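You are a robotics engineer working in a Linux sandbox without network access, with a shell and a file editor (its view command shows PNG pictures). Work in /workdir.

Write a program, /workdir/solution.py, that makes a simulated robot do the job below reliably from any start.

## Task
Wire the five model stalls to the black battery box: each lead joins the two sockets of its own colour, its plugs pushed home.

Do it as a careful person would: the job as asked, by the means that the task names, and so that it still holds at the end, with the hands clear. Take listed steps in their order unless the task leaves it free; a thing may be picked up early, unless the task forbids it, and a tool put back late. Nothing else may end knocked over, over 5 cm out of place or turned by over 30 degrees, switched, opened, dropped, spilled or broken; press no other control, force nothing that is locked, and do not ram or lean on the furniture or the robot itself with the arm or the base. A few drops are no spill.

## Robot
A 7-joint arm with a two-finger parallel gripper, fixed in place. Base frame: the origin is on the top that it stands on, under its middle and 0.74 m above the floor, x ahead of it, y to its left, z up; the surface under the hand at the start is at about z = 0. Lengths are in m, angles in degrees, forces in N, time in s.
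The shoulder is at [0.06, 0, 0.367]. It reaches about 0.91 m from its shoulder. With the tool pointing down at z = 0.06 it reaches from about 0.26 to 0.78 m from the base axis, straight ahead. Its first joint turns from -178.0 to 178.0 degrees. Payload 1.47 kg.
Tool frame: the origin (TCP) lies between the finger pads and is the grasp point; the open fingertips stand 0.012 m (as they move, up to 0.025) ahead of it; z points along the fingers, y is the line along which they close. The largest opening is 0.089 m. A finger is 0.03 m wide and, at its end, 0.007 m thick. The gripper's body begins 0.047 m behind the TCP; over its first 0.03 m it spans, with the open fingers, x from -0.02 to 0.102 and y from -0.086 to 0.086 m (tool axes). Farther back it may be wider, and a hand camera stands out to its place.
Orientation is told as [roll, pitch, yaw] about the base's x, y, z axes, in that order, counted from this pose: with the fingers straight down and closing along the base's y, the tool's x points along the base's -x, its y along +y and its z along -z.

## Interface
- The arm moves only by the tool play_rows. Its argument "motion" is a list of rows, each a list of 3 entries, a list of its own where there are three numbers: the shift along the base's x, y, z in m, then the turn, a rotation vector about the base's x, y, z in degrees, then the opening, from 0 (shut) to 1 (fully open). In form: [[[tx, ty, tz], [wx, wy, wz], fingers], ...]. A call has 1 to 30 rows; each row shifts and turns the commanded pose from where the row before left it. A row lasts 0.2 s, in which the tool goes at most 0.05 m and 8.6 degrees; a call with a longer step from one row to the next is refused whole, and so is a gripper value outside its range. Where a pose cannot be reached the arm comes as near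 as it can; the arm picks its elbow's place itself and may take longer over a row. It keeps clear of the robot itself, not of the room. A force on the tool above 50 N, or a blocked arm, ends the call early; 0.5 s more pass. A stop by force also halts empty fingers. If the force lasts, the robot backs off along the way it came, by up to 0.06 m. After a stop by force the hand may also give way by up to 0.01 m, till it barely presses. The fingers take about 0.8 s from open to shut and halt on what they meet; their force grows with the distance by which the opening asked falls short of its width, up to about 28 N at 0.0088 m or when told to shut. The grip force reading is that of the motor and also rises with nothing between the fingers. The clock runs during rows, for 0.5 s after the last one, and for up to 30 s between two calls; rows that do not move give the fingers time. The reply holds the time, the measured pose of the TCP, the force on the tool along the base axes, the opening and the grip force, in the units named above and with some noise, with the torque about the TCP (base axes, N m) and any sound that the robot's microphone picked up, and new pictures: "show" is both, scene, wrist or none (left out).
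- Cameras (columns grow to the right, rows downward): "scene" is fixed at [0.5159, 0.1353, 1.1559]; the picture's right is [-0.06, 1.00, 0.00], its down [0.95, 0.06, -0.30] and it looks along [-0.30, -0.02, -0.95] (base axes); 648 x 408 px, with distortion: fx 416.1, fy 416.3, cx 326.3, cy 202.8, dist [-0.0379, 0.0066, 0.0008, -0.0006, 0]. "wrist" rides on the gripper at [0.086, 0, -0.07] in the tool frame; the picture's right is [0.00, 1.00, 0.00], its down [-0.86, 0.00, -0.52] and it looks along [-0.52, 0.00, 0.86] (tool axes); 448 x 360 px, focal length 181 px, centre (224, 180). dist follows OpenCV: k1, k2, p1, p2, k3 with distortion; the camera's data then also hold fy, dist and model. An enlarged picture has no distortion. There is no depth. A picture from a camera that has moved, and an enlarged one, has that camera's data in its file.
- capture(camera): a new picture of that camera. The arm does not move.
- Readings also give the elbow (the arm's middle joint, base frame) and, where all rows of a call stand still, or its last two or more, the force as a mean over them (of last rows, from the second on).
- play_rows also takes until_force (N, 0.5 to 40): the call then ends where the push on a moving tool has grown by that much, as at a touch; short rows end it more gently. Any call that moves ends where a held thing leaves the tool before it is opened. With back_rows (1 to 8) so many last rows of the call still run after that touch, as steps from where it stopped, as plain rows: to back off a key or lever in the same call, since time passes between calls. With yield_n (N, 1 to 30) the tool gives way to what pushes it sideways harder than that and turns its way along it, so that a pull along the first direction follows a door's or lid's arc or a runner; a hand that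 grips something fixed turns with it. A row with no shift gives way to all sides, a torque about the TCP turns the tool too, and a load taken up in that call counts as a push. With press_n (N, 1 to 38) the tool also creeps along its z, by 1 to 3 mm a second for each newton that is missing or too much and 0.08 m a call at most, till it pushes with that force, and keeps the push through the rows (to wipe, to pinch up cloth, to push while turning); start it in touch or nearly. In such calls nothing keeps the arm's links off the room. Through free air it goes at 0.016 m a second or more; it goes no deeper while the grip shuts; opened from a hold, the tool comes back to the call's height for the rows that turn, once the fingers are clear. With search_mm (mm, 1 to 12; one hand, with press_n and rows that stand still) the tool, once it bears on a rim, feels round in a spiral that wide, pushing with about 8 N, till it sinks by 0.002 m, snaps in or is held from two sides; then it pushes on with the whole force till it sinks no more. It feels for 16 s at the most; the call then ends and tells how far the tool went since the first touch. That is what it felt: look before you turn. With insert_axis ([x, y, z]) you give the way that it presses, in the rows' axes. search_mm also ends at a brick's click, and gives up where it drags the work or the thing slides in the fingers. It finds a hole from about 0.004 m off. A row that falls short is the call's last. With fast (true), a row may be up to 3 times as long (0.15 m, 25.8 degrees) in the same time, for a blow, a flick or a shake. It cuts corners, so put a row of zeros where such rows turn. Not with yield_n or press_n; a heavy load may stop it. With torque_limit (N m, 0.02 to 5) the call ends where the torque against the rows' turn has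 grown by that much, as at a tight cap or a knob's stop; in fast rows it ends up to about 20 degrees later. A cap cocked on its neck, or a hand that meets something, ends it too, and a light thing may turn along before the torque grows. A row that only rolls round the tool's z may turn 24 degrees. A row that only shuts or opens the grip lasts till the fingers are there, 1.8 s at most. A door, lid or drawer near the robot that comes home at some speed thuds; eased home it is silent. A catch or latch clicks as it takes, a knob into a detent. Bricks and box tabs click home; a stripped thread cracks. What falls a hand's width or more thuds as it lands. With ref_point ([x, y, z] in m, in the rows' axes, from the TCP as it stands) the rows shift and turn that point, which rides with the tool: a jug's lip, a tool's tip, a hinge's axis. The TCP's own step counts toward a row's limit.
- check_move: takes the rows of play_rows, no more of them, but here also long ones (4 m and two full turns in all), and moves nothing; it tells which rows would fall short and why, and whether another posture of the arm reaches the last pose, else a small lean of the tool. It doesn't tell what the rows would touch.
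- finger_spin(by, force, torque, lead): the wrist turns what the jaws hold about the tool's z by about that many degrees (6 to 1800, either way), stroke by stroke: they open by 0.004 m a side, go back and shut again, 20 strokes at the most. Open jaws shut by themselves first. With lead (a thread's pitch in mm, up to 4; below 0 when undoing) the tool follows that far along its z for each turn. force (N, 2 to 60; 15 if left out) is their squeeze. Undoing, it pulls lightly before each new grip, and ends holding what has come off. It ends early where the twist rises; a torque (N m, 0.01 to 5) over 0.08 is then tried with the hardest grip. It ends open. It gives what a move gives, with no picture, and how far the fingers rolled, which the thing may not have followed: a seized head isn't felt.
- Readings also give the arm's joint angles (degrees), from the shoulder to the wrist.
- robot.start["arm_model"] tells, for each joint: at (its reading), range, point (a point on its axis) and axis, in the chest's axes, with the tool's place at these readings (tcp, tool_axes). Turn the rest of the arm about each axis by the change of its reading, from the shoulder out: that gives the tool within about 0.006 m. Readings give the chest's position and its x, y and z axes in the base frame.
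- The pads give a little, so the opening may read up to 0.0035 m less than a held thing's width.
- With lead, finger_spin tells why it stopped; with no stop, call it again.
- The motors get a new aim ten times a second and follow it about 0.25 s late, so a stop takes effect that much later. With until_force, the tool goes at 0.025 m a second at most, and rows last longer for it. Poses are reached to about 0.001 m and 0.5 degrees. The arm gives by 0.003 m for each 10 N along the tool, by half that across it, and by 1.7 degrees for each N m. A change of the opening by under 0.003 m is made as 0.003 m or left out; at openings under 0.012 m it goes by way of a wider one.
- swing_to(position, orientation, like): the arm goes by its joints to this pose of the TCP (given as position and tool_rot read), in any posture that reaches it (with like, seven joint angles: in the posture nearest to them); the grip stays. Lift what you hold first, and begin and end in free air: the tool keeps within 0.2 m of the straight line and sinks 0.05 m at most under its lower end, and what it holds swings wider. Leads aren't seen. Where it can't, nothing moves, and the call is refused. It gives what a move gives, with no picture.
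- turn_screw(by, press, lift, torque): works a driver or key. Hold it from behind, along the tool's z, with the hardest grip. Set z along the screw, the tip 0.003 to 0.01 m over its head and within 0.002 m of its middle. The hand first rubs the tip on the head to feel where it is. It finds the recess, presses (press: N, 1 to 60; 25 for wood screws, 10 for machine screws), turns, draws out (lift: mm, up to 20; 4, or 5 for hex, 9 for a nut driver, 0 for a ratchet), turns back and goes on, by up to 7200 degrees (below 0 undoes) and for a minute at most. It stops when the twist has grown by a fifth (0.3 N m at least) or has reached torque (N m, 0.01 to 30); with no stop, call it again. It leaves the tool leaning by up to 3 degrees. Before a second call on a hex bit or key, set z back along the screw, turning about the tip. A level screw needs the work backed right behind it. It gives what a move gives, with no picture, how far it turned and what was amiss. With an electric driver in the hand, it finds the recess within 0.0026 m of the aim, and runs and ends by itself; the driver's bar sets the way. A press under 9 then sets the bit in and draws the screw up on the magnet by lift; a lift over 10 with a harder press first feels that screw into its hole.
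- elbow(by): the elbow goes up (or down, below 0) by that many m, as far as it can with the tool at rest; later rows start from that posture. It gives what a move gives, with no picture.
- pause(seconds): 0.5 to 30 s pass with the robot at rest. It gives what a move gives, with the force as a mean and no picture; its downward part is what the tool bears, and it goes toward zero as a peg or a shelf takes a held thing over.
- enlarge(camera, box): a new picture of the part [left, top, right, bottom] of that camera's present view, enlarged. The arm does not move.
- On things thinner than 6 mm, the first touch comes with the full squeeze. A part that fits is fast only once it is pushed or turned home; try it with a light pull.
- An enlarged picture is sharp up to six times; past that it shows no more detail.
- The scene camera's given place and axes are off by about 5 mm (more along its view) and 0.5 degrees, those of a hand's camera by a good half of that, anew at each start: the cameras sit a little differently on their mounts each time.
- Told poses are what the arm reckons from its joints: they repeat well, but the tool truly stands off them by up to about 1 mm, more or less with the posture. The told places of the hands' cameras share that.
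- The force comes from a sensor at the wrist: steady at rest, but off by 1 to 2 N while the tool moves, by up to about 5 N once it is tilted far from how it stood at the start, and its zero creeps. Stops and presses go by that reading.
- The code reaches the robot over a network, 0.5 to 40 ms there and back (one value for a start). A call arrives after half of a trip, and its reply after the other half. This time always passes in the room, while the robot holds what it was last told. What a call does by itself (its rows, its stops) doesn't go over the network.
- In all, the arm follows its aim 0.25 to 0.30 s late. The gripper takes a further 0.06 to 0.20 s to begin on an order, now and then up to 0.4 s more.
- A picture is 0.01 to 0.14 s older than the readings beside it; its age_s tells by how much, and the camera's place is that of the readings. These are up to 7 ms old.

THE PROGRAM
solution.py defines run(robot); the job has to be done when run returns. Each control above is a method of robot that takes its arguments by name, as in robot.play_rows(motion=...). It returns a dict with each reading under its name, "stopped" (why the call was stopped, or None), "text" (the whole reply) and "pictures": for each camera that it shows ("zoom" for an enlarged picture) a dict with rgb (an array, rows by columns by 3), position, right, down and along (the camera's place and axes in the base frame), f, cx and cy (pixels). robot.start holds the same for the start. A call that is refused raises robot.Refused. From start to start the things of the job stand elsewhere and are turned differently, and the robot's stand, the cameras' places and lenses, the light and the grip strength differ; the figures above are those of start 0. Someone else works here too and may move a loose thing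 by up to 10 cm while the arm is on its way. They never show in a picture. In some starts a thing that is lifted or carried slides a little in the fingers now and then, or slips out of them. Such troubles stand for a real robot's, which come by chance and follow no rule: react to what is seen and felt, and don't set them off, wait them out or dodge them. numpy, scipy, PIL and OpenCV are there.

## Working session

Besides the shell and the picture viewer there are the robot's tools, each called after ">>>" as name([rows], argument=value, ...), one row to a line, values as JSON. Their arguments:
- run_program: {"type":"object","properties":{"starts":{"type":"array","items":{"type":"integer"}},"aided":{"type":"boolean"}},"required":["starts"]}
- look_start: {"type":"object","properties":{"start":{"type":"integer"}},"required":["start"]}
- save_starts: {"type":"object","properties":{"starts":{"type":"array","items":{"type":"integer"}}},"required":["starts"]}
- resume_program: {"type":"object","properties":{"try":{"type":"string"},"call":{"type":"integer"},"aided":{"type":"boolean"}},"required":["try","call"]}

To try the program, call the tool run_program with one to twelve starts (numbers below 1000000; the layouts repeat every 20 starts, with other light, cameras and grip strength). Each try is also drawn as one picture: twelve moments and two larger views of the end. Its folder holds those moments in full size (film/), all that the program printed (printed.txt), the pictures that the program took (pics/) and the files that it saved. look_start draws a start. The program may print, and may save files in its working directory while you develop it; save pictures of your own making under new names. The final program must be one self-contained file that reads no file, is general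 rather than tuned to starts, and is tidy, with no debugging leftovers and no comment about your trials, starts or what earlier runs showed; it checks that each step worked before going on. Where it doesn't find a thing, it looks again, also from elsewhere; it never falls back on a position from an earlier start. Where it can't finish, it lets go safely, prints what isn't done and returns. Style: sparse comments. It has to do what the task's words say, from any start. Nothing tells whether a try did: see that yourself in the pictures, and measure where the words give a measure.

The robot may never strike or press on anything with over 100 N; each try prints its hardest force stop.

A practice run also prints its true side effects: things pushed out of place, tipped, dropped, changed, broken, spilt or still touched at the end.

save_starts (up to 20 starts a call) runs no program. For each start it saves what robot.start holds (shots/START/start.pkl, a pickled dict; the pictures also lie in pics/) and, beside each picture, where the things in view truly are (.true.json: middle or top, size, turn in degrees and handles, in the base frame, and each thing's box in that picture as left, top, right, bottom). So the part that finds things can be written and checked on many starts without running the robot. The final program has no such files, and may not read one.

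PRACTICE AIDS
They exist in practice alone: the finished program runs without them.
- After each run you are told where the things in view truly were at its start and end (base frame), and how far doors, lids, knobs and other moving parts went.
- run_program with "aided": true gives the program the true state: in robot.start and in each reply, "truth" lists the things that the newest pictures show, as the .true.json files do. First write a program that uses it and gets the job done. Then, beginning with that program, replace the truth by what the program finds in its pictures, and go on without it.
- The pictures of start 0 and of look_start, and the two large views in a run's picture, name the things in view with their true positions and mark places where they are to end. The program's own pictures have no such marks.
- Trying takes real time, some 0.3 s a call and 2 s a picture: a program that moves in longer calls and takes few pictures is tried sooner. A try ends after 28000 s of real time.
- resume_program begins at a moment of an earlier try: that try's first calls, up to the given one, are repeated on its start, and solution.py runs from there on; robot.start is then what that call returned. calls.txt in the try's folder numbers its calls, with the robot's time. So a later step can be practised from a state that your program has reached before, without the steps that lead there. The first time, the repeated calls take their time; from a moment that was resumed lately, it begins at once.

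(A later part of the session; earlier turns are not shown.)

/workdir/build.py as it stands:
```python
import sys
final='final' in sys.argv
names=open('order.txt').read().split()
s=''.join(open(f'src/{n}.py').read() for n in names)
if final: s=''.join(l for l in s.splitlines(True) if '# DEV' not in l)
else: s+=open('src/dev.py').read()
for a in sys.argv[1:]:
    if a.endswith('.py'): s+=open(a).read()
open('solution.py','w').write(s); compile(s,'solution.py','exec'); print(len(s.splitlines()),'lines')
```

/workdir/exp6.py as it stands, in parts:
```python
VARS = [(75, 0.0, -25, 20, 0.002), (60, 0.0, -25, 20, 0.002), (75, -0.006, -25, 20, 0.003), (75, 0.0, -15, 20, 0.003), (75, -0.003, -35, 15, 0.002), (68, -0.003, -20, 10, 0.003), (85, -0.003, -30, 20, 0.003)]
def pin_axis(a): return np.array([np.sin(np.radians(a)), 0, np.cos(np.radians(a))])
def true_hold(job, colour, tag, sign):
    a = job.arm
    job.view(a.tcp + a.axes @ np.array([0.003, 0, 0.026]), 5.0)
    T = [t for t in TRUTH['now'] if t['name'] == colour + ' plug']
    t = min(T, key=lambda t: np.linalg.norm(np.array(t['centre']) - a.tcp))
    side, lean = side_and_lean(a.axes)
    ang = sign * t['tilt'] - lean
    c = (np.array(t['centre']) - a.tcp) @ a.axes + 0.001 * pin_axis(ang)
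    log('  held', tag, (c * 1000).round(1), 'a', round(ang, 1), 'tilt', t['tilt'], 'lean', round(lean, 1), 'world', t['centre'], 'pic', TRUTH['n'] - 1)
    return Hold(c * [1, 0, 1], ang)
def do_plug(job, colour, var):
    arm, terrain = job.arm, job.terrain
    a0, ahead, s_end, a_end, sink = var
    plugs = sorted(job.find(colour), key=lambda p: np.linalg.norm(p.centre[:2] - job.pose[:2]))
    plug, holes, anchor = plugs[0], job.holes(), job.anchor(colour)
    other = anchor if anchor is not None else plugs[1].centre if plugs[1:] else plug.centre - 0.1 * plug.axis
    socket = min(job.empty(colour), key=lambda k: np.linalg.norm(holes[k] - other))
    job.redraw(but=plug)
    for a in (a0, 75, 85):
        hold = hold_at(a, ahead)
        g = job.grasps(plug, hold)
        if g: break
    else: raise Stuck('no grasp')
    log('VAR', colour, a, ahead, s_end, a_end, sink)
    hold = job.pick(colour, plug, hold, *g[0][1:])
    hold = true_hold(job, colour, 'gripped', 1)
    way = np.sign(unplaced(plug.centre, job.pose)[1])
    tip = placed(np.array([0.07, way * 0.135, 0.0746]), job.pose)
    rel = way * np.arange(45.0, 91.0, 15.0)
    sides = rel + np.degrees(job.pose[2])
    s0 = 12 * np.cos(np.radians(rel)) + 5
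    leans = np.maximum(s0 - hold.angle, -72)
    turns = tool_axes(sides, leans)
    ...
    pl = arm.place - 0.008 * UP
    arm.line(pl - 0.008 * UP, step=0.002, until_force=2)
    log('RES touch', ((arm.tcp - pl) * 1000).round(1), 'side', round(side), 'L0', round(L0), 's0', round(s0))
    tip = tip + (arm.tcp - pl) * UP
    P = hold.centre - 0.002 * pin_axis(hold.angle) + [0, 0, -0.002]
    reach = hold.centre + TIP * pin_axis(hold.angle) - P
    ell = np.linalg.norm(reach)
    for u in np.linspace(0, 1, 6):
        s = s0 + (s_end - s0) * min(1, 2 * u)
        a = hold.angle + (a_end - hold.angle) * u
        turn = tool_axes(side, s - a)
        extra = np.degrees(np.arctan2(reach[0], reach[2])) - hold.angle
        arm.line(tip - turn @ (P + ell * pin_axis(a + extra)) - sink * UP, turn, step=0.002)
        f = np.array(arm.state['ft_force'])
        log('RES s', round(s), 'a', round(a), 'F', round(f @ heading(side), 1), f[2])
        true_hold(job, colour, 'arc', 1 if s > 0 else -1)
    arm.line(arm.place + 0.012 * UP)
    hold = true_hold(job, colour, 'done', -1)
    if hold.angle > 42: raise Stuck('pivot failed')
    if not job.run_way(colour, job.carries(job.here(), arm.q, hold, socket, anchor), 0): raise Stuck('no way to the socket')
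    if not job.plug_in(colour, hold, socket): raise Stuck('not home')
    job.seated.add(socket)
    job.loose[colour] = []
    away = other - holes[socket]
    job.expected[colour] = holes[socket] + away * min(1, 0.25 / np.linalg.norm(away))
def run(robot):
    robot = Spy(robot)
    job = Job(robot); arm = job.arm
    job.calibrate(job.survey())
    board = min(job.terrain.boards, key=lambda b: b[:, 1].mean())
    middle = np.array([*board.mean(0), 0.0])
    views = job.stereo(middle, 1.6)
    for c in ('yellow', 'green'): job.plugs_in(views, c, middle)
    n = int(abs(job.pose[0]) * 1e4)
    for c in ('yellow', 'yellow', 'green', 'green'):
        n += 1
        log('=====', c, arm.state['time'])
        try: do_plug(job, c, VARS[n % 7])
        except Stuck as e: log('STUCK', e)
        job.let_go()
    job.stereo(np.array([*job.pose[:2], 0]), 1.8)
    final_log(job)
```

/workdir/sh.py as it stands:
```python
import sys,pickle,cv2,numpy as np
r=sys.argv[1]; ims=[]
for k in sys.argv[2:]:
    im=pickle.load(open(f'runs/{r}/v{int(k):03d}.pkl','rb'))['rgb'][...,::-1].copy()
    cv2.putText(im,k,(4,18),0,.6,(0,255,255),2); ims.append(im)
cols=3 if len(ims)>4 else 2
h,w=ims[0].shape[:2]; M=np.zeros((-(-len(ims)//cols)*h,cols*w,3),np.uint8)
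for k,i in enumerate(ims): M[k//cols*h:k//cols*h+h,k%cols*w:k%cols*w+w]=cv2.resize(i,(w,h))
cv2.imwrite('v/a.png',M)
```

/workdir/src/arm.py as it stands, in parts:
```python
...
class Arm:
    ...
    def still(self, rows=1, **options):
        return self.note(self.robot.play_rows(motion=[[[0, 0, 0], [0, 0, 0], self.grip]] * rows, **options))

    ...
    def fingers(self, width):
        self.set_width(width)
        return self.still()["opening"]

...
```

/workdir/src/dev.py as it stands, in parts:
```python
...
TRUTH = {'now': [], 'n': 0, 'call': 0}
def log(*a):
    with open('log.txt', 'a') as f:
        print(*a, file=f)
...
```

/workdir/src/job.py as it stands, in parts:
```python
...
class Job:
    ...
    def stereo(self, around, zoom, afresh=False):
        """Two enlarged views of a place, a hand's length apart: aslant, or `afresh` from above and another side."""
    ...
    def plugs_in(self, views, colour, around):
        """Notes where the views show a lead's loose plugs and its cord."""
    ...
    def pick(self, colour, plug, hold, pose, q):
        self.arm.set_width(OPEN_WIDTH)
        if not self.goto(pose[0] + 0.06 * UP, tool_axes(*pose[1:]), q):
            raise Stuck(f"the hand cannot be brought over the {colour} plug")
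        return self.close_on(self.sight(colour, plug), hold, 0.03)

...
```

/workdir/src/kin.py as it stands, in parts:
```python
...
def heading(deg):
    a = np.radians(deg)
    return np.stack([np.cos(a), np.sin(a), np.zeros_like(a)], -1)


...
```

>>> run_program(starts=[0,3,4,5,7,9], aided=true)

```text
start 0: the program ran to its end; ended at 310 s after 221 calls; force stops 0; side effects: none; picture: runs/016_start0/film.png
truly, at the start (base frame, m): red lead middle [0.331, 0.265, 0.016]; red plug middle [0.209, 0.286, 0.02], turned -90.0 degrees; red plug middle [0.209, 0.244, 0.02], turned -90.0 degrees; yellow lead middle [0.334, -0.32, 0.016]; yellow plug middle [0.217, -0.283, 0.02], turned -98.0 degrees; yellow plug middle [0.211, -0.324, 0.02], turned -98.0 degrees; green lead middle [0.323, -0.403, 0.016]; green plug middle [0.205, -0.366, 0.02], turned -98.0 degrees; green plug middle [0.2, -0.408, 0.02], turned -98.0 degrees; blue lead middle [0.331, 0.345, 0.016]; blue plug middle [0.209, 0.366, 0.02], turned -90.0 degrees; blue plug middle [0.209, 0.324, 0.02], turned -90.0 degrees; white lead middle [0.331, 0.185, 0.016]; white plug middle [0.209, 0.206, 0.02], turned -90.0 degrees; white plug middle [0.209, 0.164, 0.02], turned -90.0 degrees; wide lead board middle [0.305, 0.265, 0.007], turned -90.0 degrees
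truly, at the end (base frame, m): red lead middle [0.331, 0.265, 0.016]; red plug middle [0.209, 0.286, 0.02], turned -90.0 degrees; red plug middle [0.209, 0.244, 0.02], turned -90.0 degrees; yellow lead middle [0.275, -0.122, 0.038]; yellow plug middle [0.204, -0.103, 0.057], turned 129.0 degrees; yellow plug middle [0.457, -0.137, 0.007], turned -89.0 degrees; green lead middle [0.258, -0.029, 0.04]; green plug middle [0.279, -0.081, 0.022], turned 21.0 degrees; green plug middle [0.304, -0.105, 0.033], turned 86.0 degrees; blue lead middle [0.331, 0.345, 0.016]; blue plug middle [0.209, 0.366, 0.02], turned -90.0 degrees; blue plug middle [0.209, 0.324, 0.02], turned -90.0 degrees; white lead middle [0.331, 0.185, 0.016]; white plug middle [0.209, 0.206, 0.02], turned -90.0 degrees; white plug middle [0.209, 0.164, 0.02], turned -90.0 degrees; model stall street middle [0.274, -0.051, 0.04], turned -90.0 degrees

start 3: the program ran to its end; ended at 244 s after 176 calls; force stops 0; side effects: none; picture: runs/016_start3/film.png
truly, at the start (base frame, m): red lead middle [0.32, 0.316, 0.016]; red plug middle [0.198, 0.337, 0.02], turned -90.0 degrees; red plug middle [0.198, 0.296, 0.02], turned -90.0 degrees; yellow lead middle [0.342, -0.245, 0.016]; yellow plug middle [0.221, -0.219, 0.02], turned -92.0 degrees; yellow plug middle [0.22, -0.261, 0.02], turned -92.0 degrees; green lead middle [0.339, -0.329, 0.016]; green plug middle [0.218, -0.303, 0.02], turned -92.0 degrees; green plug middle [0.217, -0.345, 0.02], turned -92.0 degrees; blue lead middle [0.32, 0.396, 0.016]; blue plug middle [0.199, 0.417, 0.02], turned -90.0 degrees; blue plug middle [0.199, 0.376, 0.02], turned -90.0 degrees; white lead middle [0.319, 0.236, 0.016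]; white plug middle [0.198, 0.257, 0.02], turned -90.0 degrees; white plug middle [0.198, 0.216, 0.02], turned -90.0 degrees; wide lead board middle [0.294, 0.316, 0.007], turned -90.0 degrees
truly, at the end (base frame, m): red lead middle [0.32, 0.316, 0.016]; red plug middle [0.198, 0.337, 0.02], turned -90.0 degrees; red plug middle [0.198, 0.296, 0.02], turned -90.0 degrees; yellow lead middle [0.3, -0.029, 0.077]; yellow plug middle [0.208, -0.06, 0.057], turned 79.0 degrees; yellow plug middle [0.406, -0.134, 0.021], turned 34.0 degrees; green lead middle [0.256, 0.091, 0.046]; green plug middle [0.286, -0.006, 0.043], turned -39.0 degrees; green plug middle [0.205, 0.07, 0.05], turned 64.0 degrees; blue lead middle [0.32, 0.396, 0.016]; blue plug middle [0.199, 0.417, 0.02], turned -90.0 degrees; blue plug middle [0.199, 0.376, 0.02], turned -90.0 degrees; white lead middle [0.319, 0.236, 0.016]; white plug middle [0.198, 0.257, 0.02], turned -90.0 degrees; white plug middle [0.198, 0.216, 0.02], turned -90.0 degrees; model stall street middle [0.276, -0.006, 0.04], turned -88.0 degrees

start 4: the program ran to its end; ended at 247 s after 198 calls; force stops 0; side effects: none; picture: runs/016_start4/film.png
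truly, at the start (base frame, m): red lead middle [0.323, 0.366, 0.016]; red plug middle [0.2, 0.382, 0.02], turned -87.0 degrees; red plug middle [0.202, 0.34, 0.02], turned -87.0 degrees; yellow lead middle [0.284, -0.191, 0.016]; yellow plug middle [0.161, -0.186, 0.02], turned -82.0 degrees; yellow plug middle [0.166, -0.228, 0.02], turned -82.0 degrees; green lead middle [0.295, -0.275, 0.016]; green plug middle [0.172, -0.27, 0.02], turned -82.0 degrees; green plug middle [0.177, -0.311, 0.02], turned -82.0 degrees; blue lead middle [0.319, 0.446, 0.016]; blue plug middle [0.196, 0.462, 0.02], turned -87.0 degrees; blue plug middle [0.198, 0.42, 0.02], turned -87.0 degrees; white lead middle [0.326, 0.286, 0.016]; white plug middle [0.204, 0.302, 0.02], turned -87.0 degrees; white plug middle [0.206, 0.26, 0.02], turned -87.0 degrees; model stall street middle [0.332, 0.048, 0.04], turned -89.0 degrees
truly, at the end (base frame, m): red lead middle [0.323, 0.366, 0.016]; red plug middle [0.2, 0.382, 0.02], turned -87.0 degrees; red plug middle [0.202, 0.34, 0.02], turned -87.0 degrees; yellow lead middle [0.317, -0.021, 0.062]; yellow plug middle [0.379, -0.124, 0.024], turned 54.0 degrees; yellow plug middle [0.262, -0.005, 0.056], turned 31.0 degrees; green lead middle [0.248, 0.058, 0.049]; green plug middle [0.341, 0.048, 0.043], turned -175.0 degrees; green plug middle [0.274, 0.151, 0.05], turned -93.0 degrees; blue lead middle [0.319, 0.446, 0.016]; blue plug middle [0.196, 0.462, 0.02], turned -87.0 degrees; blue plug middle [0.198, 0.42, 0.02], turned -87.0 degrees; white lead middle [0.326, 0.286, 0.016]; white plug middle [0.204, 0.302, 0.02], turned -87.0 degrees; white plug middle [0.206, 0.26, 0.02], turned -87.0 degrees; model stall street middle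 [0.332, 0.048, 0.04], turned -89.0 degrees

start 5: the program ran to its end; ended at 128 s after 104 calls; force stops 0; side effects: none; picture: runs/016_start5/film.png
truly, at the start (base frame, m): red lead middle [0.291, 0.318, 0.016]; red plug middle [0.169, 0.333, 0.02], turned -87.0 degrees; red plug middle [0.171, 0.291, 0.02], turned -87.0 degrees; yellow lead middle [0.309, -0.27, 0.016]; yellow plug middle [0.187, -0.253, 0.02], turned -88.0 degrees; yellow plug middle [0.189, -0.294, 0.02], turned -88.0 degrees; green lead middle [0.312, -0.354, 0.016]; green plug middle [0.19, -0.337, 0.02], turned -88.0 degrees; green plug middle [0.191, -0.378, 0.02], turned -88.0 degrees; blue lead middle [0.287, 0.398, 0.016]; blue plug middle [0.165, 0.413, 0.02], turned -87.0 degrees; blue plug middle [0.167, 0.371, 0.02], turned -87.0 degrees; white lead middle [0.295, 0.238, 0.016]; white plug middle [0.173, 0.253, 0.02], turned -87.0 degrees; white plug middle [0.175, 0.211, 0.02], turned -87.0 degrees; wide lead board middle [0.265, 0.317, 0.007], turned -87.0 degrees
truly, at the end (base frame, m): red lead middle [0.291, 0.318, 0.016]; red plug middle [0.169, 0.333, 0.02], turned -87.0 degrees; red plug middle [0.171, 0.291, 0.02], turned -87.0 degrees; yellow lead middle [0.319, -0.187, 0.024]; yellow plug middle [0.327, -0.113, 0.025], turned -128.0 degrees; yellow plug middle [0.187, -0.295, 0.022], turned -51.0 degrees; green lead middle [0.287, -0.151, 0.025]; green plug middle [0.348, -0.215, 0.011], turned 60.0 degrees; green plug middle [0.257, -0.268, 0.02], turned -22.0 degrees; blue lead middle [0.287, 0.398, 0.016]; blue plug middle [0.165, 0.413, 0.02], turned -87.0 degrees; blue plug middle [0.167, 0.371, 0.02], turned -87.0 degrees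; white lead middle [0.295, 0.238, 0.016]; white plug middle [0.173, 0.253, 0.02], turned -87.0 degrees; white plug middle [0.175, 0.211, 0.02], turned -87.0 degrees; model stall street middle [0.289, -0.001, 0.04], turned -88.0 degrees

start 7: the program ran to its end; ended at 246 s after 190 calls; force stops 0; side effects: none; picture: runs/016_start7/film.png
truly, at the start (base frame, m): red lead middle [0.316, 0.407, 0.016]; red plug middle [0.193, 0.417, 0.02], turned -85.0 degrees; red plug middle [0.197, 0.376, 0.02], turned -85.0 degrees; yellow lead middle [0.323, -0.152, 0.016]; yellow plug middle [0.203, -0.123, 0.02], turned -94.0 degrees; yellow plug middle [0.2, -0.164, 0.02], turned -94.0 degrees; green lead middle [0.317, -0.236, 0.016]; green plug middle [0.198, -0.206, 0.02], turned -94.0 degrees; green plug middle [0.195, -0.248, 0.02], turned -94.0 degrees; blue lead middle [0.31, 0.486, 0.016]; blue plug middle [0.186, 0.497, 0.02], turned -85.0 degrees; blue plug middle [0.19, 0.455, 0.02], turned -85.0 degrees; white lead middle [0.323, 0.327, 0.016]; white plug middle [0.2, 0.338, 0.02], turned -85.0 degrees; white plug middle [0.203, 0.296, 0.02], turned -85.0 degrees; model stall street middle [0.265, 0.087, 0.04], turned -90.0 degrees
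truly, at the end (base frame, m): red lead middle [0.316, 0.407, 0.016]; red plug middle [0.193, 0.417, 0.02], turned -85.0 degrees; red plug middle [0.197, 0.376, 0.02], turned -85.0 degrees; yellow lead middle [0.242, 0.119, 0.049]; yellow plug middle [0.178, 0.033, 0.057], turned 84.0 degrees; yellow plug middle [0.269, 0.14, 0.042], turned 89.0 degrees; green lead middle [0.271, -0.022, 0.054]; green plug middle [0.263, 0.077, 0.043], turned -175.0 degrees; green plug middle [0.224, -0.203, 0.02], turned 119.0 degrees; blue lead middle [0.31, 0.486, 0.016]; blue plug middle [0.186, 0.497, 0.02], turned -85.0 degrees; blue plug middle [0.19, 0.455, 0.02], turned -85.0 degrees; white lead middle [0.323, 0.327, 0.016]; white plug middle [0.2, 0.338, 0.02], turned -85.0 degrees; white plug middle [0.203, 0.296, 0.02], turned -85.0 degrees; model stall street middle [0.253, 0.077, 0.04], turned -96.0 degrees

start 9: the program ran to its end; ended at 234 s after 162 calls; force stops 0; side effects: none; picture: runs/016_start9/film.png
truly, at the start (base frame, m): red lead middle [0.329, 0.371, 0.016]; red plug middle [0.207, 0.386, 0.02], turned -87.0 degrees; red plug middle [0.209, 0.344, 0.02], turned -87.0 degrees; yellow lead middle [0.338, -0.196, 0.016]; yellow plug middle [0.22, -0.162, 0.02], turned -96.0 degrees; yellow plug middle [0.215, -0.203, 0.02], turned -96.0 degrees; green lead middle [0.329, -0.279, 0.016]; green plug middle [0.211, -0.245, 0.02], turned -96.0 degrees; green plug middle [0.206, -0.287, 0.02], turned -96.0 degrees; blue lead middle [0.325, 0.451, 0.016]; blue plug middle [0.202, 0.466, 0.02], turned -87.0 degrees; blue plug middle [0.205, 0.424, 0.02], turned -87.0 degrees; white lead middle [0.334, 0.291, 0.016]; white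 plug middle [0.211, 0.306, 0.02], turned -87.0 degrees; white plug middle [0.213, 0.264, 0.02], turned -87.0 degrees; wide lead board middle [0.304, 0.37, 0.007], turned -87.0 degrees
truly, at the end (base frame, m): red lead middle [0.329, 0.371, 0.016]; red plug middle [0.207, 0.386, 0.02], turned -87.0 degrees; red plug middle [0.209, 0.344, 0.02], turned -87.0 degrees; yellow lead middle [0.342, -0.079, 0.02]; yellow plug middle [0.249, -0.053, 0.027], turned -30.0 degrees; yellow plug middle [0.234, -0.172, 0.02], turned -57.0 degrees; green lead middle [0.295, 0.095, 0.062]; green plug middle [0.284, 0.086, 0.024], turned 62.0 degrees; green plug middle [0.292, 0.056, 0.042], turned 87.0 degrees; blue lead middle [0.325, 0.451, 0.016]; blue plug middle [0.202, 0.466, 0.02], turned -87.0 degrees; blue plug middle [0.205, 0.424, 0.02], turned -87.0 degrees; white lead middle [0.334, 0.291, 0.016]; white plug middle [0.211, 0.306, 0.02], turned -87.0 degrees; white plug middle [0.213, 0.264, 0.02], turned -87.0 degrees; model stall street middle [0.282, 0.056, 0.04], turned -91.0 degrees
```

```bash
cd /workdir; for s in 0 3 4; do grep -h "=====\|RES\|VAR\|held\|STUCK\|FINAL" runs/016_start$s/log.txt | grep -v "station\|held high\|held pushed" | sed 's/world.*pic/p/; s/  */ /g' | awk '/^RES s/{printf "%s ",$0; next}{print}' | head -34; done
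```

```text
===== yellow 24.8
VAR yellow 75 0.0 -15 20 0.003
 held gripped [ 1.5 -0.6 24.6] a 74.8 tilt 90 lean 15.2 p 11
 held over [ 0.8 0.2 24.3] a 75.0 tilt 11 lean -64.0 p 12
RES touch [-0.6 -0.4 -0.9] side -60 L0 -64 s0 11
RES s 11 a 75 F -0.9 8.7  held arc [ 1. 0.1 24. ] a 75.2 tilt 11 lean -64.2 p 13
RES s 1 a 64 F -8.4 11.8  held arc [ 1. 0.2 24.1] a 75.3 tilt 11 lean -64.3 p 14
RES s -10 a 53 F -11.8 15.7  held arc [ 0.9 -0.3 24.5] a 53.5 tilt 11 lean -64.5 p 15
RES s -15 a 42 F -10.5 16.5  held arc [ 0.4 0.5 25. ] a 42.6 tilt 16 lean -58.6 p 16
RES s -15 a 31 F -9.6 12.8  held arc [ 0.5 0.3 24.8] a 20.1 tilt 27 lean -47.1 p 17
RES s -15 a 20 F -6.6 9.0  held arc [-0.1 0.6 24.4] a -2.2 tilt 38 lean -35.8 p 18
 held done [-0.3 -0.3 24.3] a -3.9 tilt 39 lean -35.1 p 19
 held prepush [ 1.1 -0.1 24.6] 74 p 23
STUCK not home
===== yellow 91.9
VAR yellow 75 -0.003 -35 15 0.002
 held gripped [ 3. -0.1 27.3] a 65.4 tilt 92 lean 26.6 p 28
 held over [ 2.8 -0.1 27.7] a 66.2 tilt 12 lean -54.2 p 29
RES touch [ 0.4 1.3 -0.1] side -60 L0 -54 s0 11
RES s 11 a 65 F -1.3 5.1  held arc [ 2.5 0.6 28. ] a 66.6 tilt 12 lean -54.6 p 30
RES s -7 a 55 F -2.9 4.9  held arc [ 2.4 0.2 28. ] a 60.4 tilt 3 lean -63.4 p 31
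RES s -26 a 45 F -5.8 11.4  held arc [ 2. 0.2 27.5] a 62.2 tilt 10 lean -72.2 p 32
RES s -35 a 35 F -3.2 12.2  held arc [ 0.3 0.6 29.4] a 54.5 tilt 17 lean -71.5 p 33
RES s -35 a 25 F -2.2 10.6  held arc [-0.7 0.2 30. ] a 47.1 tilt 14 lean -61.1 p 34
RES s -35 a 15 F -2.3 12.6  held arc [-2.6 0.2 30.7] a 39.1 tilt 12 lean -51.1 p 35
 held done [-2.6 0.9 30.4] a 38.9 tilt 11 lean -49.9 p 36
 held prepush [-2.8 0.5 30.3] 39 p 40
===== green 165.4
VAR green 68 -0.003 -20 10 0.003
 held gripped [ 3.6 0.1 27. ] a 68.1 tilt 90 lean 21.9 p 45
 held over [ 3.6 0.2 26.9] a 68.1 tilt 11 lean -57.1 p 46
RES touch [-1.3 -0.7 -0.8] side -60 L0 -57 s0 11
RES s 11 a 68 F -2.1 9.3  held arc [ 3.2 0.5 26.6] a 68.2 tilt 11 lean -57.2 p 47
RES s -1 a 56 F -7.9 10.5  held arc [ 3.2 0.5 27.4] a 50.2 tilt 9 lean -59.2 p 48
===== yellow 22.0
VAR yellow 68 -0.003 -20 10 0.003
 held gripped [ 3.9 -0.4 27.1] a 68.0 tilt 90 lean 22.0 p 11
 held over [ 4.5 0.2 27.4] a 68.2 tilt 11 lean -57.2 p 12
RES touch [ 0.7 -1. -0.3] side -58 L0 -57 s0 11
RES s 11 a 68 F -0.1 9.0  held arc [ 3.9 -0.2 27. ] a 67.9 tilt 11 lean -56.9 p 13
RES s -1 a 56 F -6.1 10.8  held arc [ 4.2 0.2 27.3] a 49.9 tilt 9 lean -58.9 p 14
RES s -14 a 45 F -8.8 13.8  held arc [ 2.5 -0.4 27.4] a 54.9 tilt 5 lean -59.9 p 15
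RES s -20 a 33 F -5.4 12.3  held arc [-0.2 -0.1 28.7] a 52.3 tilt 2 lean -54.3 p 16
RES s -20 a 22 F -7.4 14.6  held arc [-0.8 0.3 28.8] a 39.0 tilt 4 lean -43.0 p 17
RES s -20 a 10 F -5.0 14.0  held arc [-4.4 0.5 29.6] a 26.1 tilt 5 lean -31.1 p 18
 held done [-4. 0.1 30.1] a 24.0 tilt 6 lean -30.0 p 19
 held prepush [-3.6 0.1 30.1] 36 p 23
 # 61 play_ {'press_n': 10} 78.7 [0.2196, -0.0616, 0.0859] [ 2 1 -20 167 -5 38 -3] 0.0118 [-0.2, -0.5, 1.2] stopped in row 10: it sank and bears again, or is held from two sides; the commanded pose 
search [-4.8 2.1 -5. ] stopped in row 10: it sank and bears again, or is held from two sides; the commanded pose 
===== yellow 94.2
STUCK no grasp
===== green 101.5
VAR green 75 0.0 -25 20 0.002
 held gripped [ 1.8 0.5 24.2] a 74.9 tilt 90 lean 15.1 p 30
 held over [ 1.2 0.1 24. ] a 75.1 tilt 11 lean -64.1 p 31
RES touch [ 0.2 0.1 -0.7] side -58 L0 -64 s0 11
RES s 11 a 75 F -0.3 6.3  held arc [ 1.4 -0. 23.8] a 75.4 tilt 11 lean -64.4 p 32
RES s -3 a 64 F -4.8 6.9  held arc [ 0.8 0.4 24.1] a 60.8 tilt 7 lean -67.8 p 33
RES s -18 a 53 F -8.2 13.6  held arc [ 0.9 -0. 24.1] a 69.1 tilt 3 lean -72.1 p 34
RES s -25 a 42 F -13.2 19.1  held arc [ 1.2 -0.4 24. ] a 64.3 tilt 5 lean -69.3 p 35
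RES s -25 a 31 F -10.1 23.9  held arc [-5.5 -0.3 24.9] a 49.7 tilt 6 lean -55.7 p 36
RES s -25 a 20 F -8.5 21.3  held arc [-8.2 0.3 25.6] a 37.4 tilt 7 lean -44.4 p 37
 held done [-7.5 0.6 25.1] a 37.7 tilt 5 lean -42.7 p 38
 held prepush [-7.7 0.3 24.9] 38 p 42
 # 118 play_ {'press_n': 10} 160.7 [0.2716, -0.024, 0.0602] [ 72 -51 -140 151 -169 -10 -135] 0.0118 [-0.1, 0.8, 0.1] stopped in row 10: it sank and bears again, or is held from two sides; the commanded pose 
search [-1.2 -0.8 -6.1] stopped in row 10: it sank and bears again, or is held from two sides; the commanded pose 
===== green 168.7
VAR green 75 0.0 -25 20 0.002
===== yellow 23.2
VAR yellow 75 0.0 -25 20 0.002
 held gripped [ 1.8 -0.2 24.5] a 75.1 tilt 90 lean 14.9 p 11
 held over [ 2. 0.6 24.3] a 76.0 tilt 12 lean -64.0 p 12
RES touch [0. 1.2 0.2] side -59 L0 -64 s0 11
RES s 11 a 75 F -2.2 6.3  held arc [ 2.4 -0.2 24. ] a 75.5 tilt 11 lean -64.5 p 13
RES s -3 a 64 F -5.1 7.6  held arc [ 1.9 -0.3 23.8] a 60.2 tilt 8 lean -68.2 p 14
RES s -18 a 53 F -9.8 14.4  held arc [ 2.1 -0.1 23.8] a 68.2 tilt 4 lean -72.2 p 15
RES s -25 a 42 F -12.6 17.5  held arc [ 2.2 0.4 24.7] a 63.4 tilt 6 lean -69.4 p 16
RES s -25 a 31 F -5.8 16.2  held arc [-6.2 0.6 24.6] a 43.0 tilt 12 lean -55.0 p 17
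RES s -25 a 20 F -4.2 14.0  held arc [-7.7 0.7 25. ] a 37.0 tilt 7 lean -44.0 p 18
 held done [-7.3 -0.3 24.8] a 36.6 tilt 6 lean -42.6 p 19
STUCK no way to the socket
===== yellow 65.7
VAR yellow 60 0.0 -25 20 0.002
 held gripped [ 0.5 0. 28.6] a 60.0 tilt 90 lean 30.0 p 23
 held over [ 0.6 0.2 28.1] a 59.9 tilt 11 lean -48.9 p 24
RES touch [-0.9 -0.3 -0.6] side -59 L0 -49 s0 11
RES s 11 a 60 F -0.0 6.0  held arc [ 0.2 0.3 28.1] a 60.2 tilt 11 lean -49.2 p 25
RES s -3 a 52 F -4.1 6.7  held arc [-0.3 -0.2 28.1] a 51.9 tilt 4 lean -55.9 p 26
RES s -18 a 44 F -6.8 11.9  held arc [-0.2 -0.4 28.3] a 59.1 tilt 4 lean -63.1 p 27
RES s -25 a 36 F -5.3 11.7  held arc [-1.6 -0.1 28.9] a 53.4 tilt 9 lean -62.4 p 28
RES s -25 a 28 F -3.5 11.6  held arc [-3. 0. 29.6] a 45.2 tilt 9 lean -54.2 p 29
RES s -25 a 20 F -3.0 9.5  held arc [-4.5 -0.4 30.2] a 38.8 tilt 7 lean -45.8 p 30
 held done [-4.4 0.4 30.8] a 37.8 tilt 7 lean -44.8 p 31
 held prepush [-4.6 0.4 30.2] 40 p 35
===== green 122.5
VAR green 75 -0.006 -25 20 0.003
 held gripped [ 8. 0.6 26.1] a 75.3 tilt 90 lean 14.7 p 40
 held over [ 8.3 0.1 25.9] a 76.0 tilt 12 lean -64.0 p 41
RES touch [0. 0.8 0. ] side -59 L0 -64 s0 11
RES s 11 a 75 F -0.3 7.9  held arc [ 8. 0.2 26.2] a 75.6 tilt 11 lean -64.6 p 42
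RES s -3 a 64 F -5.3 9.4  held arc [ 8.3 0.3 26.4] a 61.7 tilt 7 lean -68.7 p 43
RES s -18 a 53 F -9.8 15.1  held arc [ 7.4 0. 26.3] a 70.7 tilt 2 lean -72.7 p 44
```

```bash
cd /workdir; python3 - <<'E'
s=open('exp6.py').read()
s=s.replace(s[s.index('VARS ='):s.index('def pin_axis')],"VARS = [(75, 0.0, 0.0116, 0.004), (75, 0.0, 0.0113, 0.004), (75, 0.0, 0.011, 0.005), (75, 0.0, 0.009, 0.006), (75, 0.0, 0.0, 0.008), (60, 0.002, 0.0114, 0.004), (60, 0.002, 0.0, 0.006)]\n")
s=s.replace("def true_hold(job, colour, tag, sign):","def true_hold(job, colour, tag, sign=0):")
s=s.replace("    ang = sign * t['tilt'] - lean\n","""    ends = [np.array(x['corners']) for x in TRUTH['now'] if x['name'] == colour + ' lead']
    d = np.array(t['centre']) - ends[0] if ends else -a.axes[:, 2:].T
    d = d[np.linalg.norm(d, axis=1).argmin()]
    ang = np.sign(d @ heading(side) + 1e-9) * t['tilt'] - lean
""")
s=s.replace("a0, ahead, s_end, a_end, sink = var","a0, ahead, width, sink = var; s_end, a_end = -18, 20")
s=s.replace("log('VAR', colour, a, ahead, s_end, a_end, sink)\n    hold = job.pick(colour, plug, hold, *g[0][1:])","""fingers = arm.fingers; arm.fingers = lambda w: fingers(w or width)
    try: hold = job.pick(colour, plug, hold, *g[0][1:])
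    finally: arm.fingers = fingers
    arm.still(3)
    log('VAR', colour, a, ahead, width, sink, 'grip', arm.opening, arm.state['finger_force'])""")
s=s.replace("""        s = s0 + (s_end - s0) * min(1, 2 * u)
        a = hold.angle + (a_end - hold.angle) * u
""","""        a = hold.angle + (a_end - hold.angle) * u
        s = max(s_end, a + L0)
""")
s=s.replace("    hold = true_hold(job, colour, 'done', -1)\n","    true_hold(job, colour, 'lifted')\n    arm.fingers(0.0)\n    hold = true_hold(job, colour, 'done', -1)\n")
s=s.replace("""    board = min(job.terrain.boards, key=lambda b: b[:, 1].mean())
    middle = np.array([*board.mean(0), 0.0])
    views = job.stereo(middle, 1.6)
    for c in ('yellow', 'green'): job.plugs_in(views, c, middle)
""","""    for board, cs in zip(sorted(job.terrain.boards, key=lambda b: b[:, 1].mean()), (('yellow', 'green'), ('white', 'red'))):
        middle = np.array([*board.mean(0), 0.0])
        views = job.stereo(middle, 1.6)
        for c in cs: job.plugs_in(views, c, middle)
""")
s=s.replace("('yellow', 'yellow', 'green', 'green')","('yellow', 'yellow', 'white', 'white')")
open('exp7.py','w').write(s)
E
cat > piv.py <<'E'
import sys,glob,re
for d in sorted(glob.glob(f'runs/{sys.argv[1]}_*'),key=lambda d:int(d.split('start')[1])):
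    out=[]
    for l in open(d+'/log.txt').read().splitlines():
        w=l.split()
        if l.startswith('VAR'): out.append('\n'+d[14:]+' '+' '.join(w[1:]))
        elif l.startswith('RES s '): out.append(f'|{w[4]}:F{w[6]},{w[7]}')
        elif l.startswith('  held') and ' tilt ' in l:
            m=re.search(r'\[(.*?)\] a (\S+)',l); c=[float(x) for x in m.group(1).split()]
            out.append(f'{w[1][0] if w[1]!="arc" else ""}{float(m.group(2)):.0f}'+(f'({c[0]:.0f},{c[2]:.0f})' if w[1] in('gripped','done') else ''))
        elif l.startswith('STUCK'): out.append('!'+' '.join(w[1:]))
        elif l.startswith('FINAL'): out.append('\n  '+' '.join(x for x in w if x[0] in 'wy'))
    print(' '.join(out))
E
python3 build.py exp7.py
```

```text
1369 lines
```

>>> run_program(starts=[0,3,4,7], aided=true)

```text
start 0: the program ran to its end; ended at 160 s after 127 calls; force stops 0; side effects: none; picture: runs/017_start0/film.png
truly, at the start (base frame, m): red lead middle [0.331, 0.265, 0.016]; red plug middle [0.209, 0.286, 0.02], turned -90.0 degrees; red plug middle [0.209, 0.244, 0.02], turned -90.0 degrees; yellow lead middle [0.334, -0.32, 0.016]; yellow plug middle [0.217, -0.283, 0.02], turned -98.0 degrees; yellow plug middle [0.211, -0.324, 0.02], turned -98.0 degrees; green lead middle [0.323, -0.403, 0.016]; green plug middle [0.205, -0.366, 0.02], turned -98.0 degrees; green plug middle [0.2, -0.408, 0.02], turned -98.0 degrees; blue lead middle [0.331, 0.345, 0.016]; blue plug middle [0.209, 0.366, 0.02], turned -90.0 degrees; blue plug middle [0.209, 0.324, 0.02], turned -90.0 degrees; white lead middle [0.331, 0.185, 0.016]; white plug middle [0.209, 0.206, 0.02], turned -90.0 degrees; white plug middle [0.209, 0.164, 0.02],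 turned -90.0 degrees; wide lead board middle [0.305, 0.265, 0.007], turned -90.0 degrees
truly, at the end (base frame, m): red lead middle [0.331, 0.265, 0.016]; red plug middle [0.209, 0.286, 0.02], turned -90.0 degrees; red plug middle [0.209, 0.244, 0.02], turned -90.0 degrees; yellow lead middle [0.346, -0.219, 0.03]; yellow plug middle [0.362, -0.263, 0.012], turned 40.0 degrees; yellow plug middle [0.278, -0.294, 0.02], turned -63.0 degrees; green lead middle [0.323, -0.403, 0.016]; green plug middle [0.205, -0.366, 0.02], turned -98.0 degrees; green plug middle [0.2, -0.408, 0.02], turned -98.0 degrees; blue lead middle [0.331, 0.345, 0.016]; blue plug middle [0.209, 0.366, 0.02], turned -90.0 degrees; blue plug middle [0.209, 0.324, 0.02], turned -90.0 degrees; white lead middle [0.325, 0.092, 0.019]; white plug middle [0.223, 0.192, 0.02], turned -124.0 degrees; white plug middle [0.244, 0.097, 0.025], turned 177.0 degrees; model stall street middle [0.275, -0.05, 0.04], turned -90.0 degrees

start 3: the program ran to its end; ended at 174 s after 138 calls; force stops 0; side effects: none; picture: runs/017_start3/film.png
truly, at the start (base frame, m): red lead middle [0.32, 0.316, 0.016]; red plug middle [0.198, 0.337, 0.02], turned -90.0 degrees; red plug middle [0.198, 0.296, 0.02], turned -90.0 degrees; yellow lead middle [0.342, -0.245, 0.016]; yellow plug middle [0.221, -0.219, 0.02], turned -92.0 degrees; yellow plug middle [0.22, -0.261, 0.02], turned -92.0 degrees; green lead middle [0.339, -0.329, 0.016]; green plug middle [0.218, -0.303, 0.02], turned -92.0 degrees; green plug middle [0.217, -0.345, 0.02], turned -92.0 degrees; blue lead middle [0.32, 0.396, 0.016]; blue plug middle [0.199, 0.417, 0.02], turned -90.0 degrees; blue plug middle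 [0.199, 0.376, 0.02], turned -90.0 degrees; white lead middle [0.319, 0.236, 0.016]; white plug middle [0.198, 0.257, 0.02], turned -90.0 degrees; white plug middle [0.198, 0.216, 0.02], turned -90.0 degrees; wide lead board middle [0.294, 0.316, 0.007], turned -90.0 degrees
truly, at the end (base frame, m): red lead middle [0.32, 0.316, 0.016]; red plug middle [0.198, 0.337, 0.02], turned -90.0 degrees; red plug middle [0.198, 0.296, 0.02], turned -90.0 degrees; yellow lead middle [0.21, -0.146, 0.051]; yellow plug middle [0.209, -0.061, 0.056], turned 125.0 degrees; yellow plug middle [0.092, -0.232, 0.006], turned 39.0 degrees; green lead middle [0.339, -0.329, 0.016]; green plug middle [0.218, -0.303, 0.02], turned -92.0 degrees; green plug middle [0.217, -0.345, 0.02], turned -92.0 degrees; blue lead middle [0.32, 0.396, 0.016]; blue plug middle [0.199, 0.417, 0.02], turned -90.0 degrees; blue plug middle [0.199, 0.376, 0.02], turned -90.0 degrees; white lead middle [0.321, 0.137, 0.019]; white plug middle [0.222, 0.237, 0.02], turned -123.0 degrees; white plug middle [0.242, 0.144, 0.024], turned 170.0 degrees; model stall street middle [0.277, -0.007, 0.04], turned -88.0 degrees

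start 4: the program ran to its end; ended at 201 s after 168 calls; force stops 0; side effects: none; picture: runs/017_start4/film.png
truly, at the start (base frame, m): red lead middle [0.323, 0.366, 0.016]; red plug middle [0.2, 0.382, 0.02], turned -87.0 degrees; red plug middle [0.202, 0.34, 0.02], turned -87.0 degrees; yellow lead middle [0.284, -0.191, 0.016]; yellow plug middle [0.161, -0.186, 0.02], turned -82.0 degrees; yellow plug middle [0.166, -0.228, 0.02], turned -82.0 degrees; green lead middle [0.295, -0.275, 0.016]; green plug middle [0.172, -0.27, 0.02], turned -82.0 degrees; green plug middle [0.177, -0.311, 0.02], turned -82.0 degrees; blue lead middle [0.319, 0.446, 0.016]; blue plug middle [0.196, 0.462, 0.02], turned -87.0 degrees; blue plug middle [0.198, 0.42, 0.02], turned -87.0 degrees; white lead middle [0.326, 0.286, 0.016]; white plug middle [0.204, 0.302, 0.02], turned -87.0 degrees; white plug middle [0.206, 0.26, 0.02], turned -87.0 degrees; model stall street middle [0.332, 0.048, 0.04], turned -89.0 degrees
truly, at the end (base frame, m): red lead middle [0.323, 0.366, 0.016]; red plug middle [0.2, 0.382, 0.02], turned -87.0 degrees; red plug middle [0.202, 0.34, 0.02], turned -87.0 degrees; yellow lead middle [0.299, -0.076, 0.022]; yellow plug middle [0.301, -0.183, 0.021], turned 48.0 degrees; yellow plug middle [0.231, -0.169, 0.02], turned -40.0 degrees; green lead middle [0.295, -0.275, 0.016]; green plug middle [0.172, -0.27, 0.02], turned -82.0 degrees; green plug middle [0.177, -0.311, 0.02], turned -83.0 degrees; blue lead middle [0.319, 0.446, 0.016]; blue plug middle [0.196, 0.462, 0.02], turned -87.0 degrees; blue plug middle [0.198, 0.42, 0.02], turned -87.0 degrees; white lead middle [0.306, 0.224, 0.031]; white plug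 middle [0.201, 0.299, 0.021], turned -112.0 degrees; white plug middle [0.271, 0.199, 0.022], turned -141.0 degrees; model stall street middle [0.332, 0.048, 0.04], turned -89.0 degrees

start 7: the program ran to its end; ended at 170 s after 169 calls; force stops 0; side effects: none; picture: runs/017_start7/film.png
truly, at the start (base frame, m): red lead middle [0.316, 0.407, 0.016]; red plug middle [0.193, 0.417, 0.02], turned -85.0 degrees; red plug middle [0.197, 0.376, 0.02], turned -85.0 degrees; yellow lead middle [0.323, -0.152, 0.016]; yellow plug middle [0.203, -0.123, 0.02], turned -94.0 degrees; yellow plug middle [0.2, -0.164, 0.02], turned -94.0 degrees; green lead middle [0.317, -0.236, 0.016]; green plug middle [0.198, -0.206, 0.02], turned -94.0 degrees; green plug middle [0.195, -0.248, 0.02], turned -94.0 degrees; blue lead middle [0.31, 0.486, 0.016]; blue plug middle [0.186, 0.497, 0.02], turned -85.0 degrees; blue plug middle [0.19, 0.455, 0.02], turned -85.0 degrees; white lead middle [0.323, 0.327, 0.016]; white plug middle [0.2, 0.338, 0.02], turned -85.0 degrees; white plug middle [0.203, 0.296, 0.02], turned -85.0 degrees; model stall street middle [0.265, 0.087, 0.04], turned -90.0 degrees
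truly, at the end (base frame, m): red lead middle [0.316, 0.407, 0.016]; red plug middle [0.193, 0.417, 0.02], turned -85.0 degrees; red plug middle [0.197, 0.376, 0.02], turned -85.0 degrees; yellow lead middle [0.318, -0.055, 0.019]; yellow plug middle [0.244, -0.07, 0.024], turned 13.0 degrees; yellow plug middle [0.218, -0.151, 0.02], turned -54.0 degrees; green lead middle [0.317, -0.236, 0.016]; green plug middle [0.198, -0.206, 0.02], turned -94.0 degrees; green plug middle [0.195, -0.248, 0.02], turned -94.0 degrees; blue lead middle [0.31, 0.486, 0.016]; blue plug middle [0.186, 0.497, 0.02], turned -85.0 degrees; blue plug middle [0.19, 0.455, 0.02], turned -85.0 degrees; white lead middle [0.308, 0.248, 0.022]; white plug middle [0.243, 0.34, 0.02], turned -117.0 degrees; white plug middle [0.272, 0.297, 0.021], turned 91.0 degrees; model stall street middle [0.265, 0.087, 0.04], turned -90.0 degrees
```

```bash
cd /workdir; python3 piv.py 017
```

```text
0 yellow 75 0.0 0.0 0.008 grip 0.012 27.4 g75(1,24) o76 |75:F-2.0,23.5 76 |64:F-8.8,24.6 76 |53:F-11.0,22.8 71 |42:F-14.4,32.5 69 |31:F-13.3,29.9 55 |20:F-8.2,24.2 47 l44 d44(-10,22) !pivot failed 
0 yellow 60 0.002 0.0114 0.004 grip 0.0127 16.9 g63(-5,29) !the arm was stopped on its way 
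0 white 60 0.002 0.0 0.006 grip 0.012 27.9 g60(-3,26) o60 |60:F-2.6,19.0 61 |52:F-7.5,20.7 60 |44:F-8.7,19.7 57 |36:F-6.4,17.2 54 |28:F-3.8,14.1 56 |20:F-3.2,14.5 46 l44 d44(-9,27) !pivot failed !no grasp 
  white3:OUT white5:OUT yellow1:OUT yellow8:OUT

3 yellow 75 0.0 0.0 0.008 grip 0.0118 28.0 g75(3,25) o75 |75:F-4.4,24.6 75 |64:F-10.5,25.5 75 |53:F-6.7,27.5 48 |42:F-11.6,32.1 46 |31:F-10.1,30.1 35 |20:F-6.2,25.6 22 l21 d21(-12,24) !the hand cannot be brought over the yellow plug 
3 white 60 0.002 0.0 0.006 grip 0.0118 27.9 g60(-3,26) o60 |60:F-0.3,18.9 61 |52:F-3.7,20.0 60 |44:F-9.2,22.2 60 |36:F-6.9,19.5 52 |28:F-4.4,17.8 54 |20:F-4.5,16.2 42 l40 d40(-8,27) !no way to the socket !the fingers missed the plug 
  white3:OUT white5:OUT yellow1:-0 yellow8:OUT

4 yellow 75 0.0 0.0116 0.004 grip 0.012 0.0 g75(2,24) o-26 |75:F0.4,11.5 -26 |64:F-6.1,12.1 -25 |53:F-11.1,16.8 -24 |42:F-10.8,18.9 -28 |31:F-23.7,37.4 -40 |20:F-18.9,29.3 -52 l-54 d-54(-0,114) !the yellow plug slipped out of the fingers 
4 yellow 75 0.0 0.0113 0.004 grip 0.012 3.1 g75(2,25) o75 |75:F0.7,2.6 79 |64:F-1.5,2.2 75 |53:F-0.8,1.8 72 |42:F0.2,-0.6 70 |31:F0.0,-0.1 69 |20:F0.1,-0.7 69 l69 d69(-7,23) !pivot failed 
4 white 75 0.0 0.011 0.005 grip 0.012 1.1 g75(2,24) o75 |75:F-0.7,11.8 80 |64:F-7.3,13.9 80 |53:F-11.2,16.7 81 |42:F-14.3,20.1 79 |31:F-10.4,21.9 55 |20:F-8.5,20.4 46 l121 d126(-9,123) !pivot failed !no grasp 
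  white3:OUT white5:OUT yellow1:OUT yellow8:OUT

7 yellow 60 0.002 0.0 0.006 grip 0.012 27.3 g60(-3,26) o60 |60:F-1.6,21.4 61 |52:F-6.5,22.0 60 |44:F-9.8,21.9 60 |36:F-6.0,23.5 66 |28:F-8.6,28.7 64 |20:F-5.1,21.3 59 l61 d61(-12,24) !pivot failed !no grasp 
7 white 75 0.0 0.0113 0.004 grip 0.012 1.4 g75(2,24) o76 |75:F0.6,2.8 78 |64:F-0.6,1.9 77 |53:F-0.1,1.0 74 |42:F0.1,3.4 71 |31:F0.8,0.6 72 |20:F0.2,0.4 72 l72 d72(-6,23) !pivot failed 
7 white 75 0.0 0.011 0.005 grip 0.0124 28.1 g82(1,25) o82 |82:F-1.7,15.0 82 |69:F-10.7,17.4 81 |57:F-12.9,20.8 79 |45:F-4.1,13.1 68 |32:F-6.1,12.2 61 |20:F-5.3,8.9 56 l56 d56(-7,25) !pivot failed 
  white3:OUT white5:OUT yellow1:OUT yellow8:OUT
```

```bash
cd /workdir
grep -n "pic" runs/017_start3/log.txt | awk '{printf "%s ", $0} END{print ""}' | cut -c1-300; python3 sh.py 017_start3 4 5 20 21 22 23
```

```text
2:  # pic 0 4:  # pic 1 6:  # pic 2 8:  # pic 3 12:  # pic 4 15:  # pic 5 20:  # pic 6 22:  # pic 7 27:  # pic 8 29:  # pic 9 35:  # pic 10 37:  # pic 11 42:  # pic 12 51:  # pic 13 52:  held gripped [ 2.7  0.1 24.6] a 74.8 tilt 90 lean 15.2 world [0.221, -0.22, 0.02] pic 13 56:  # pic 14 57:  held 
```

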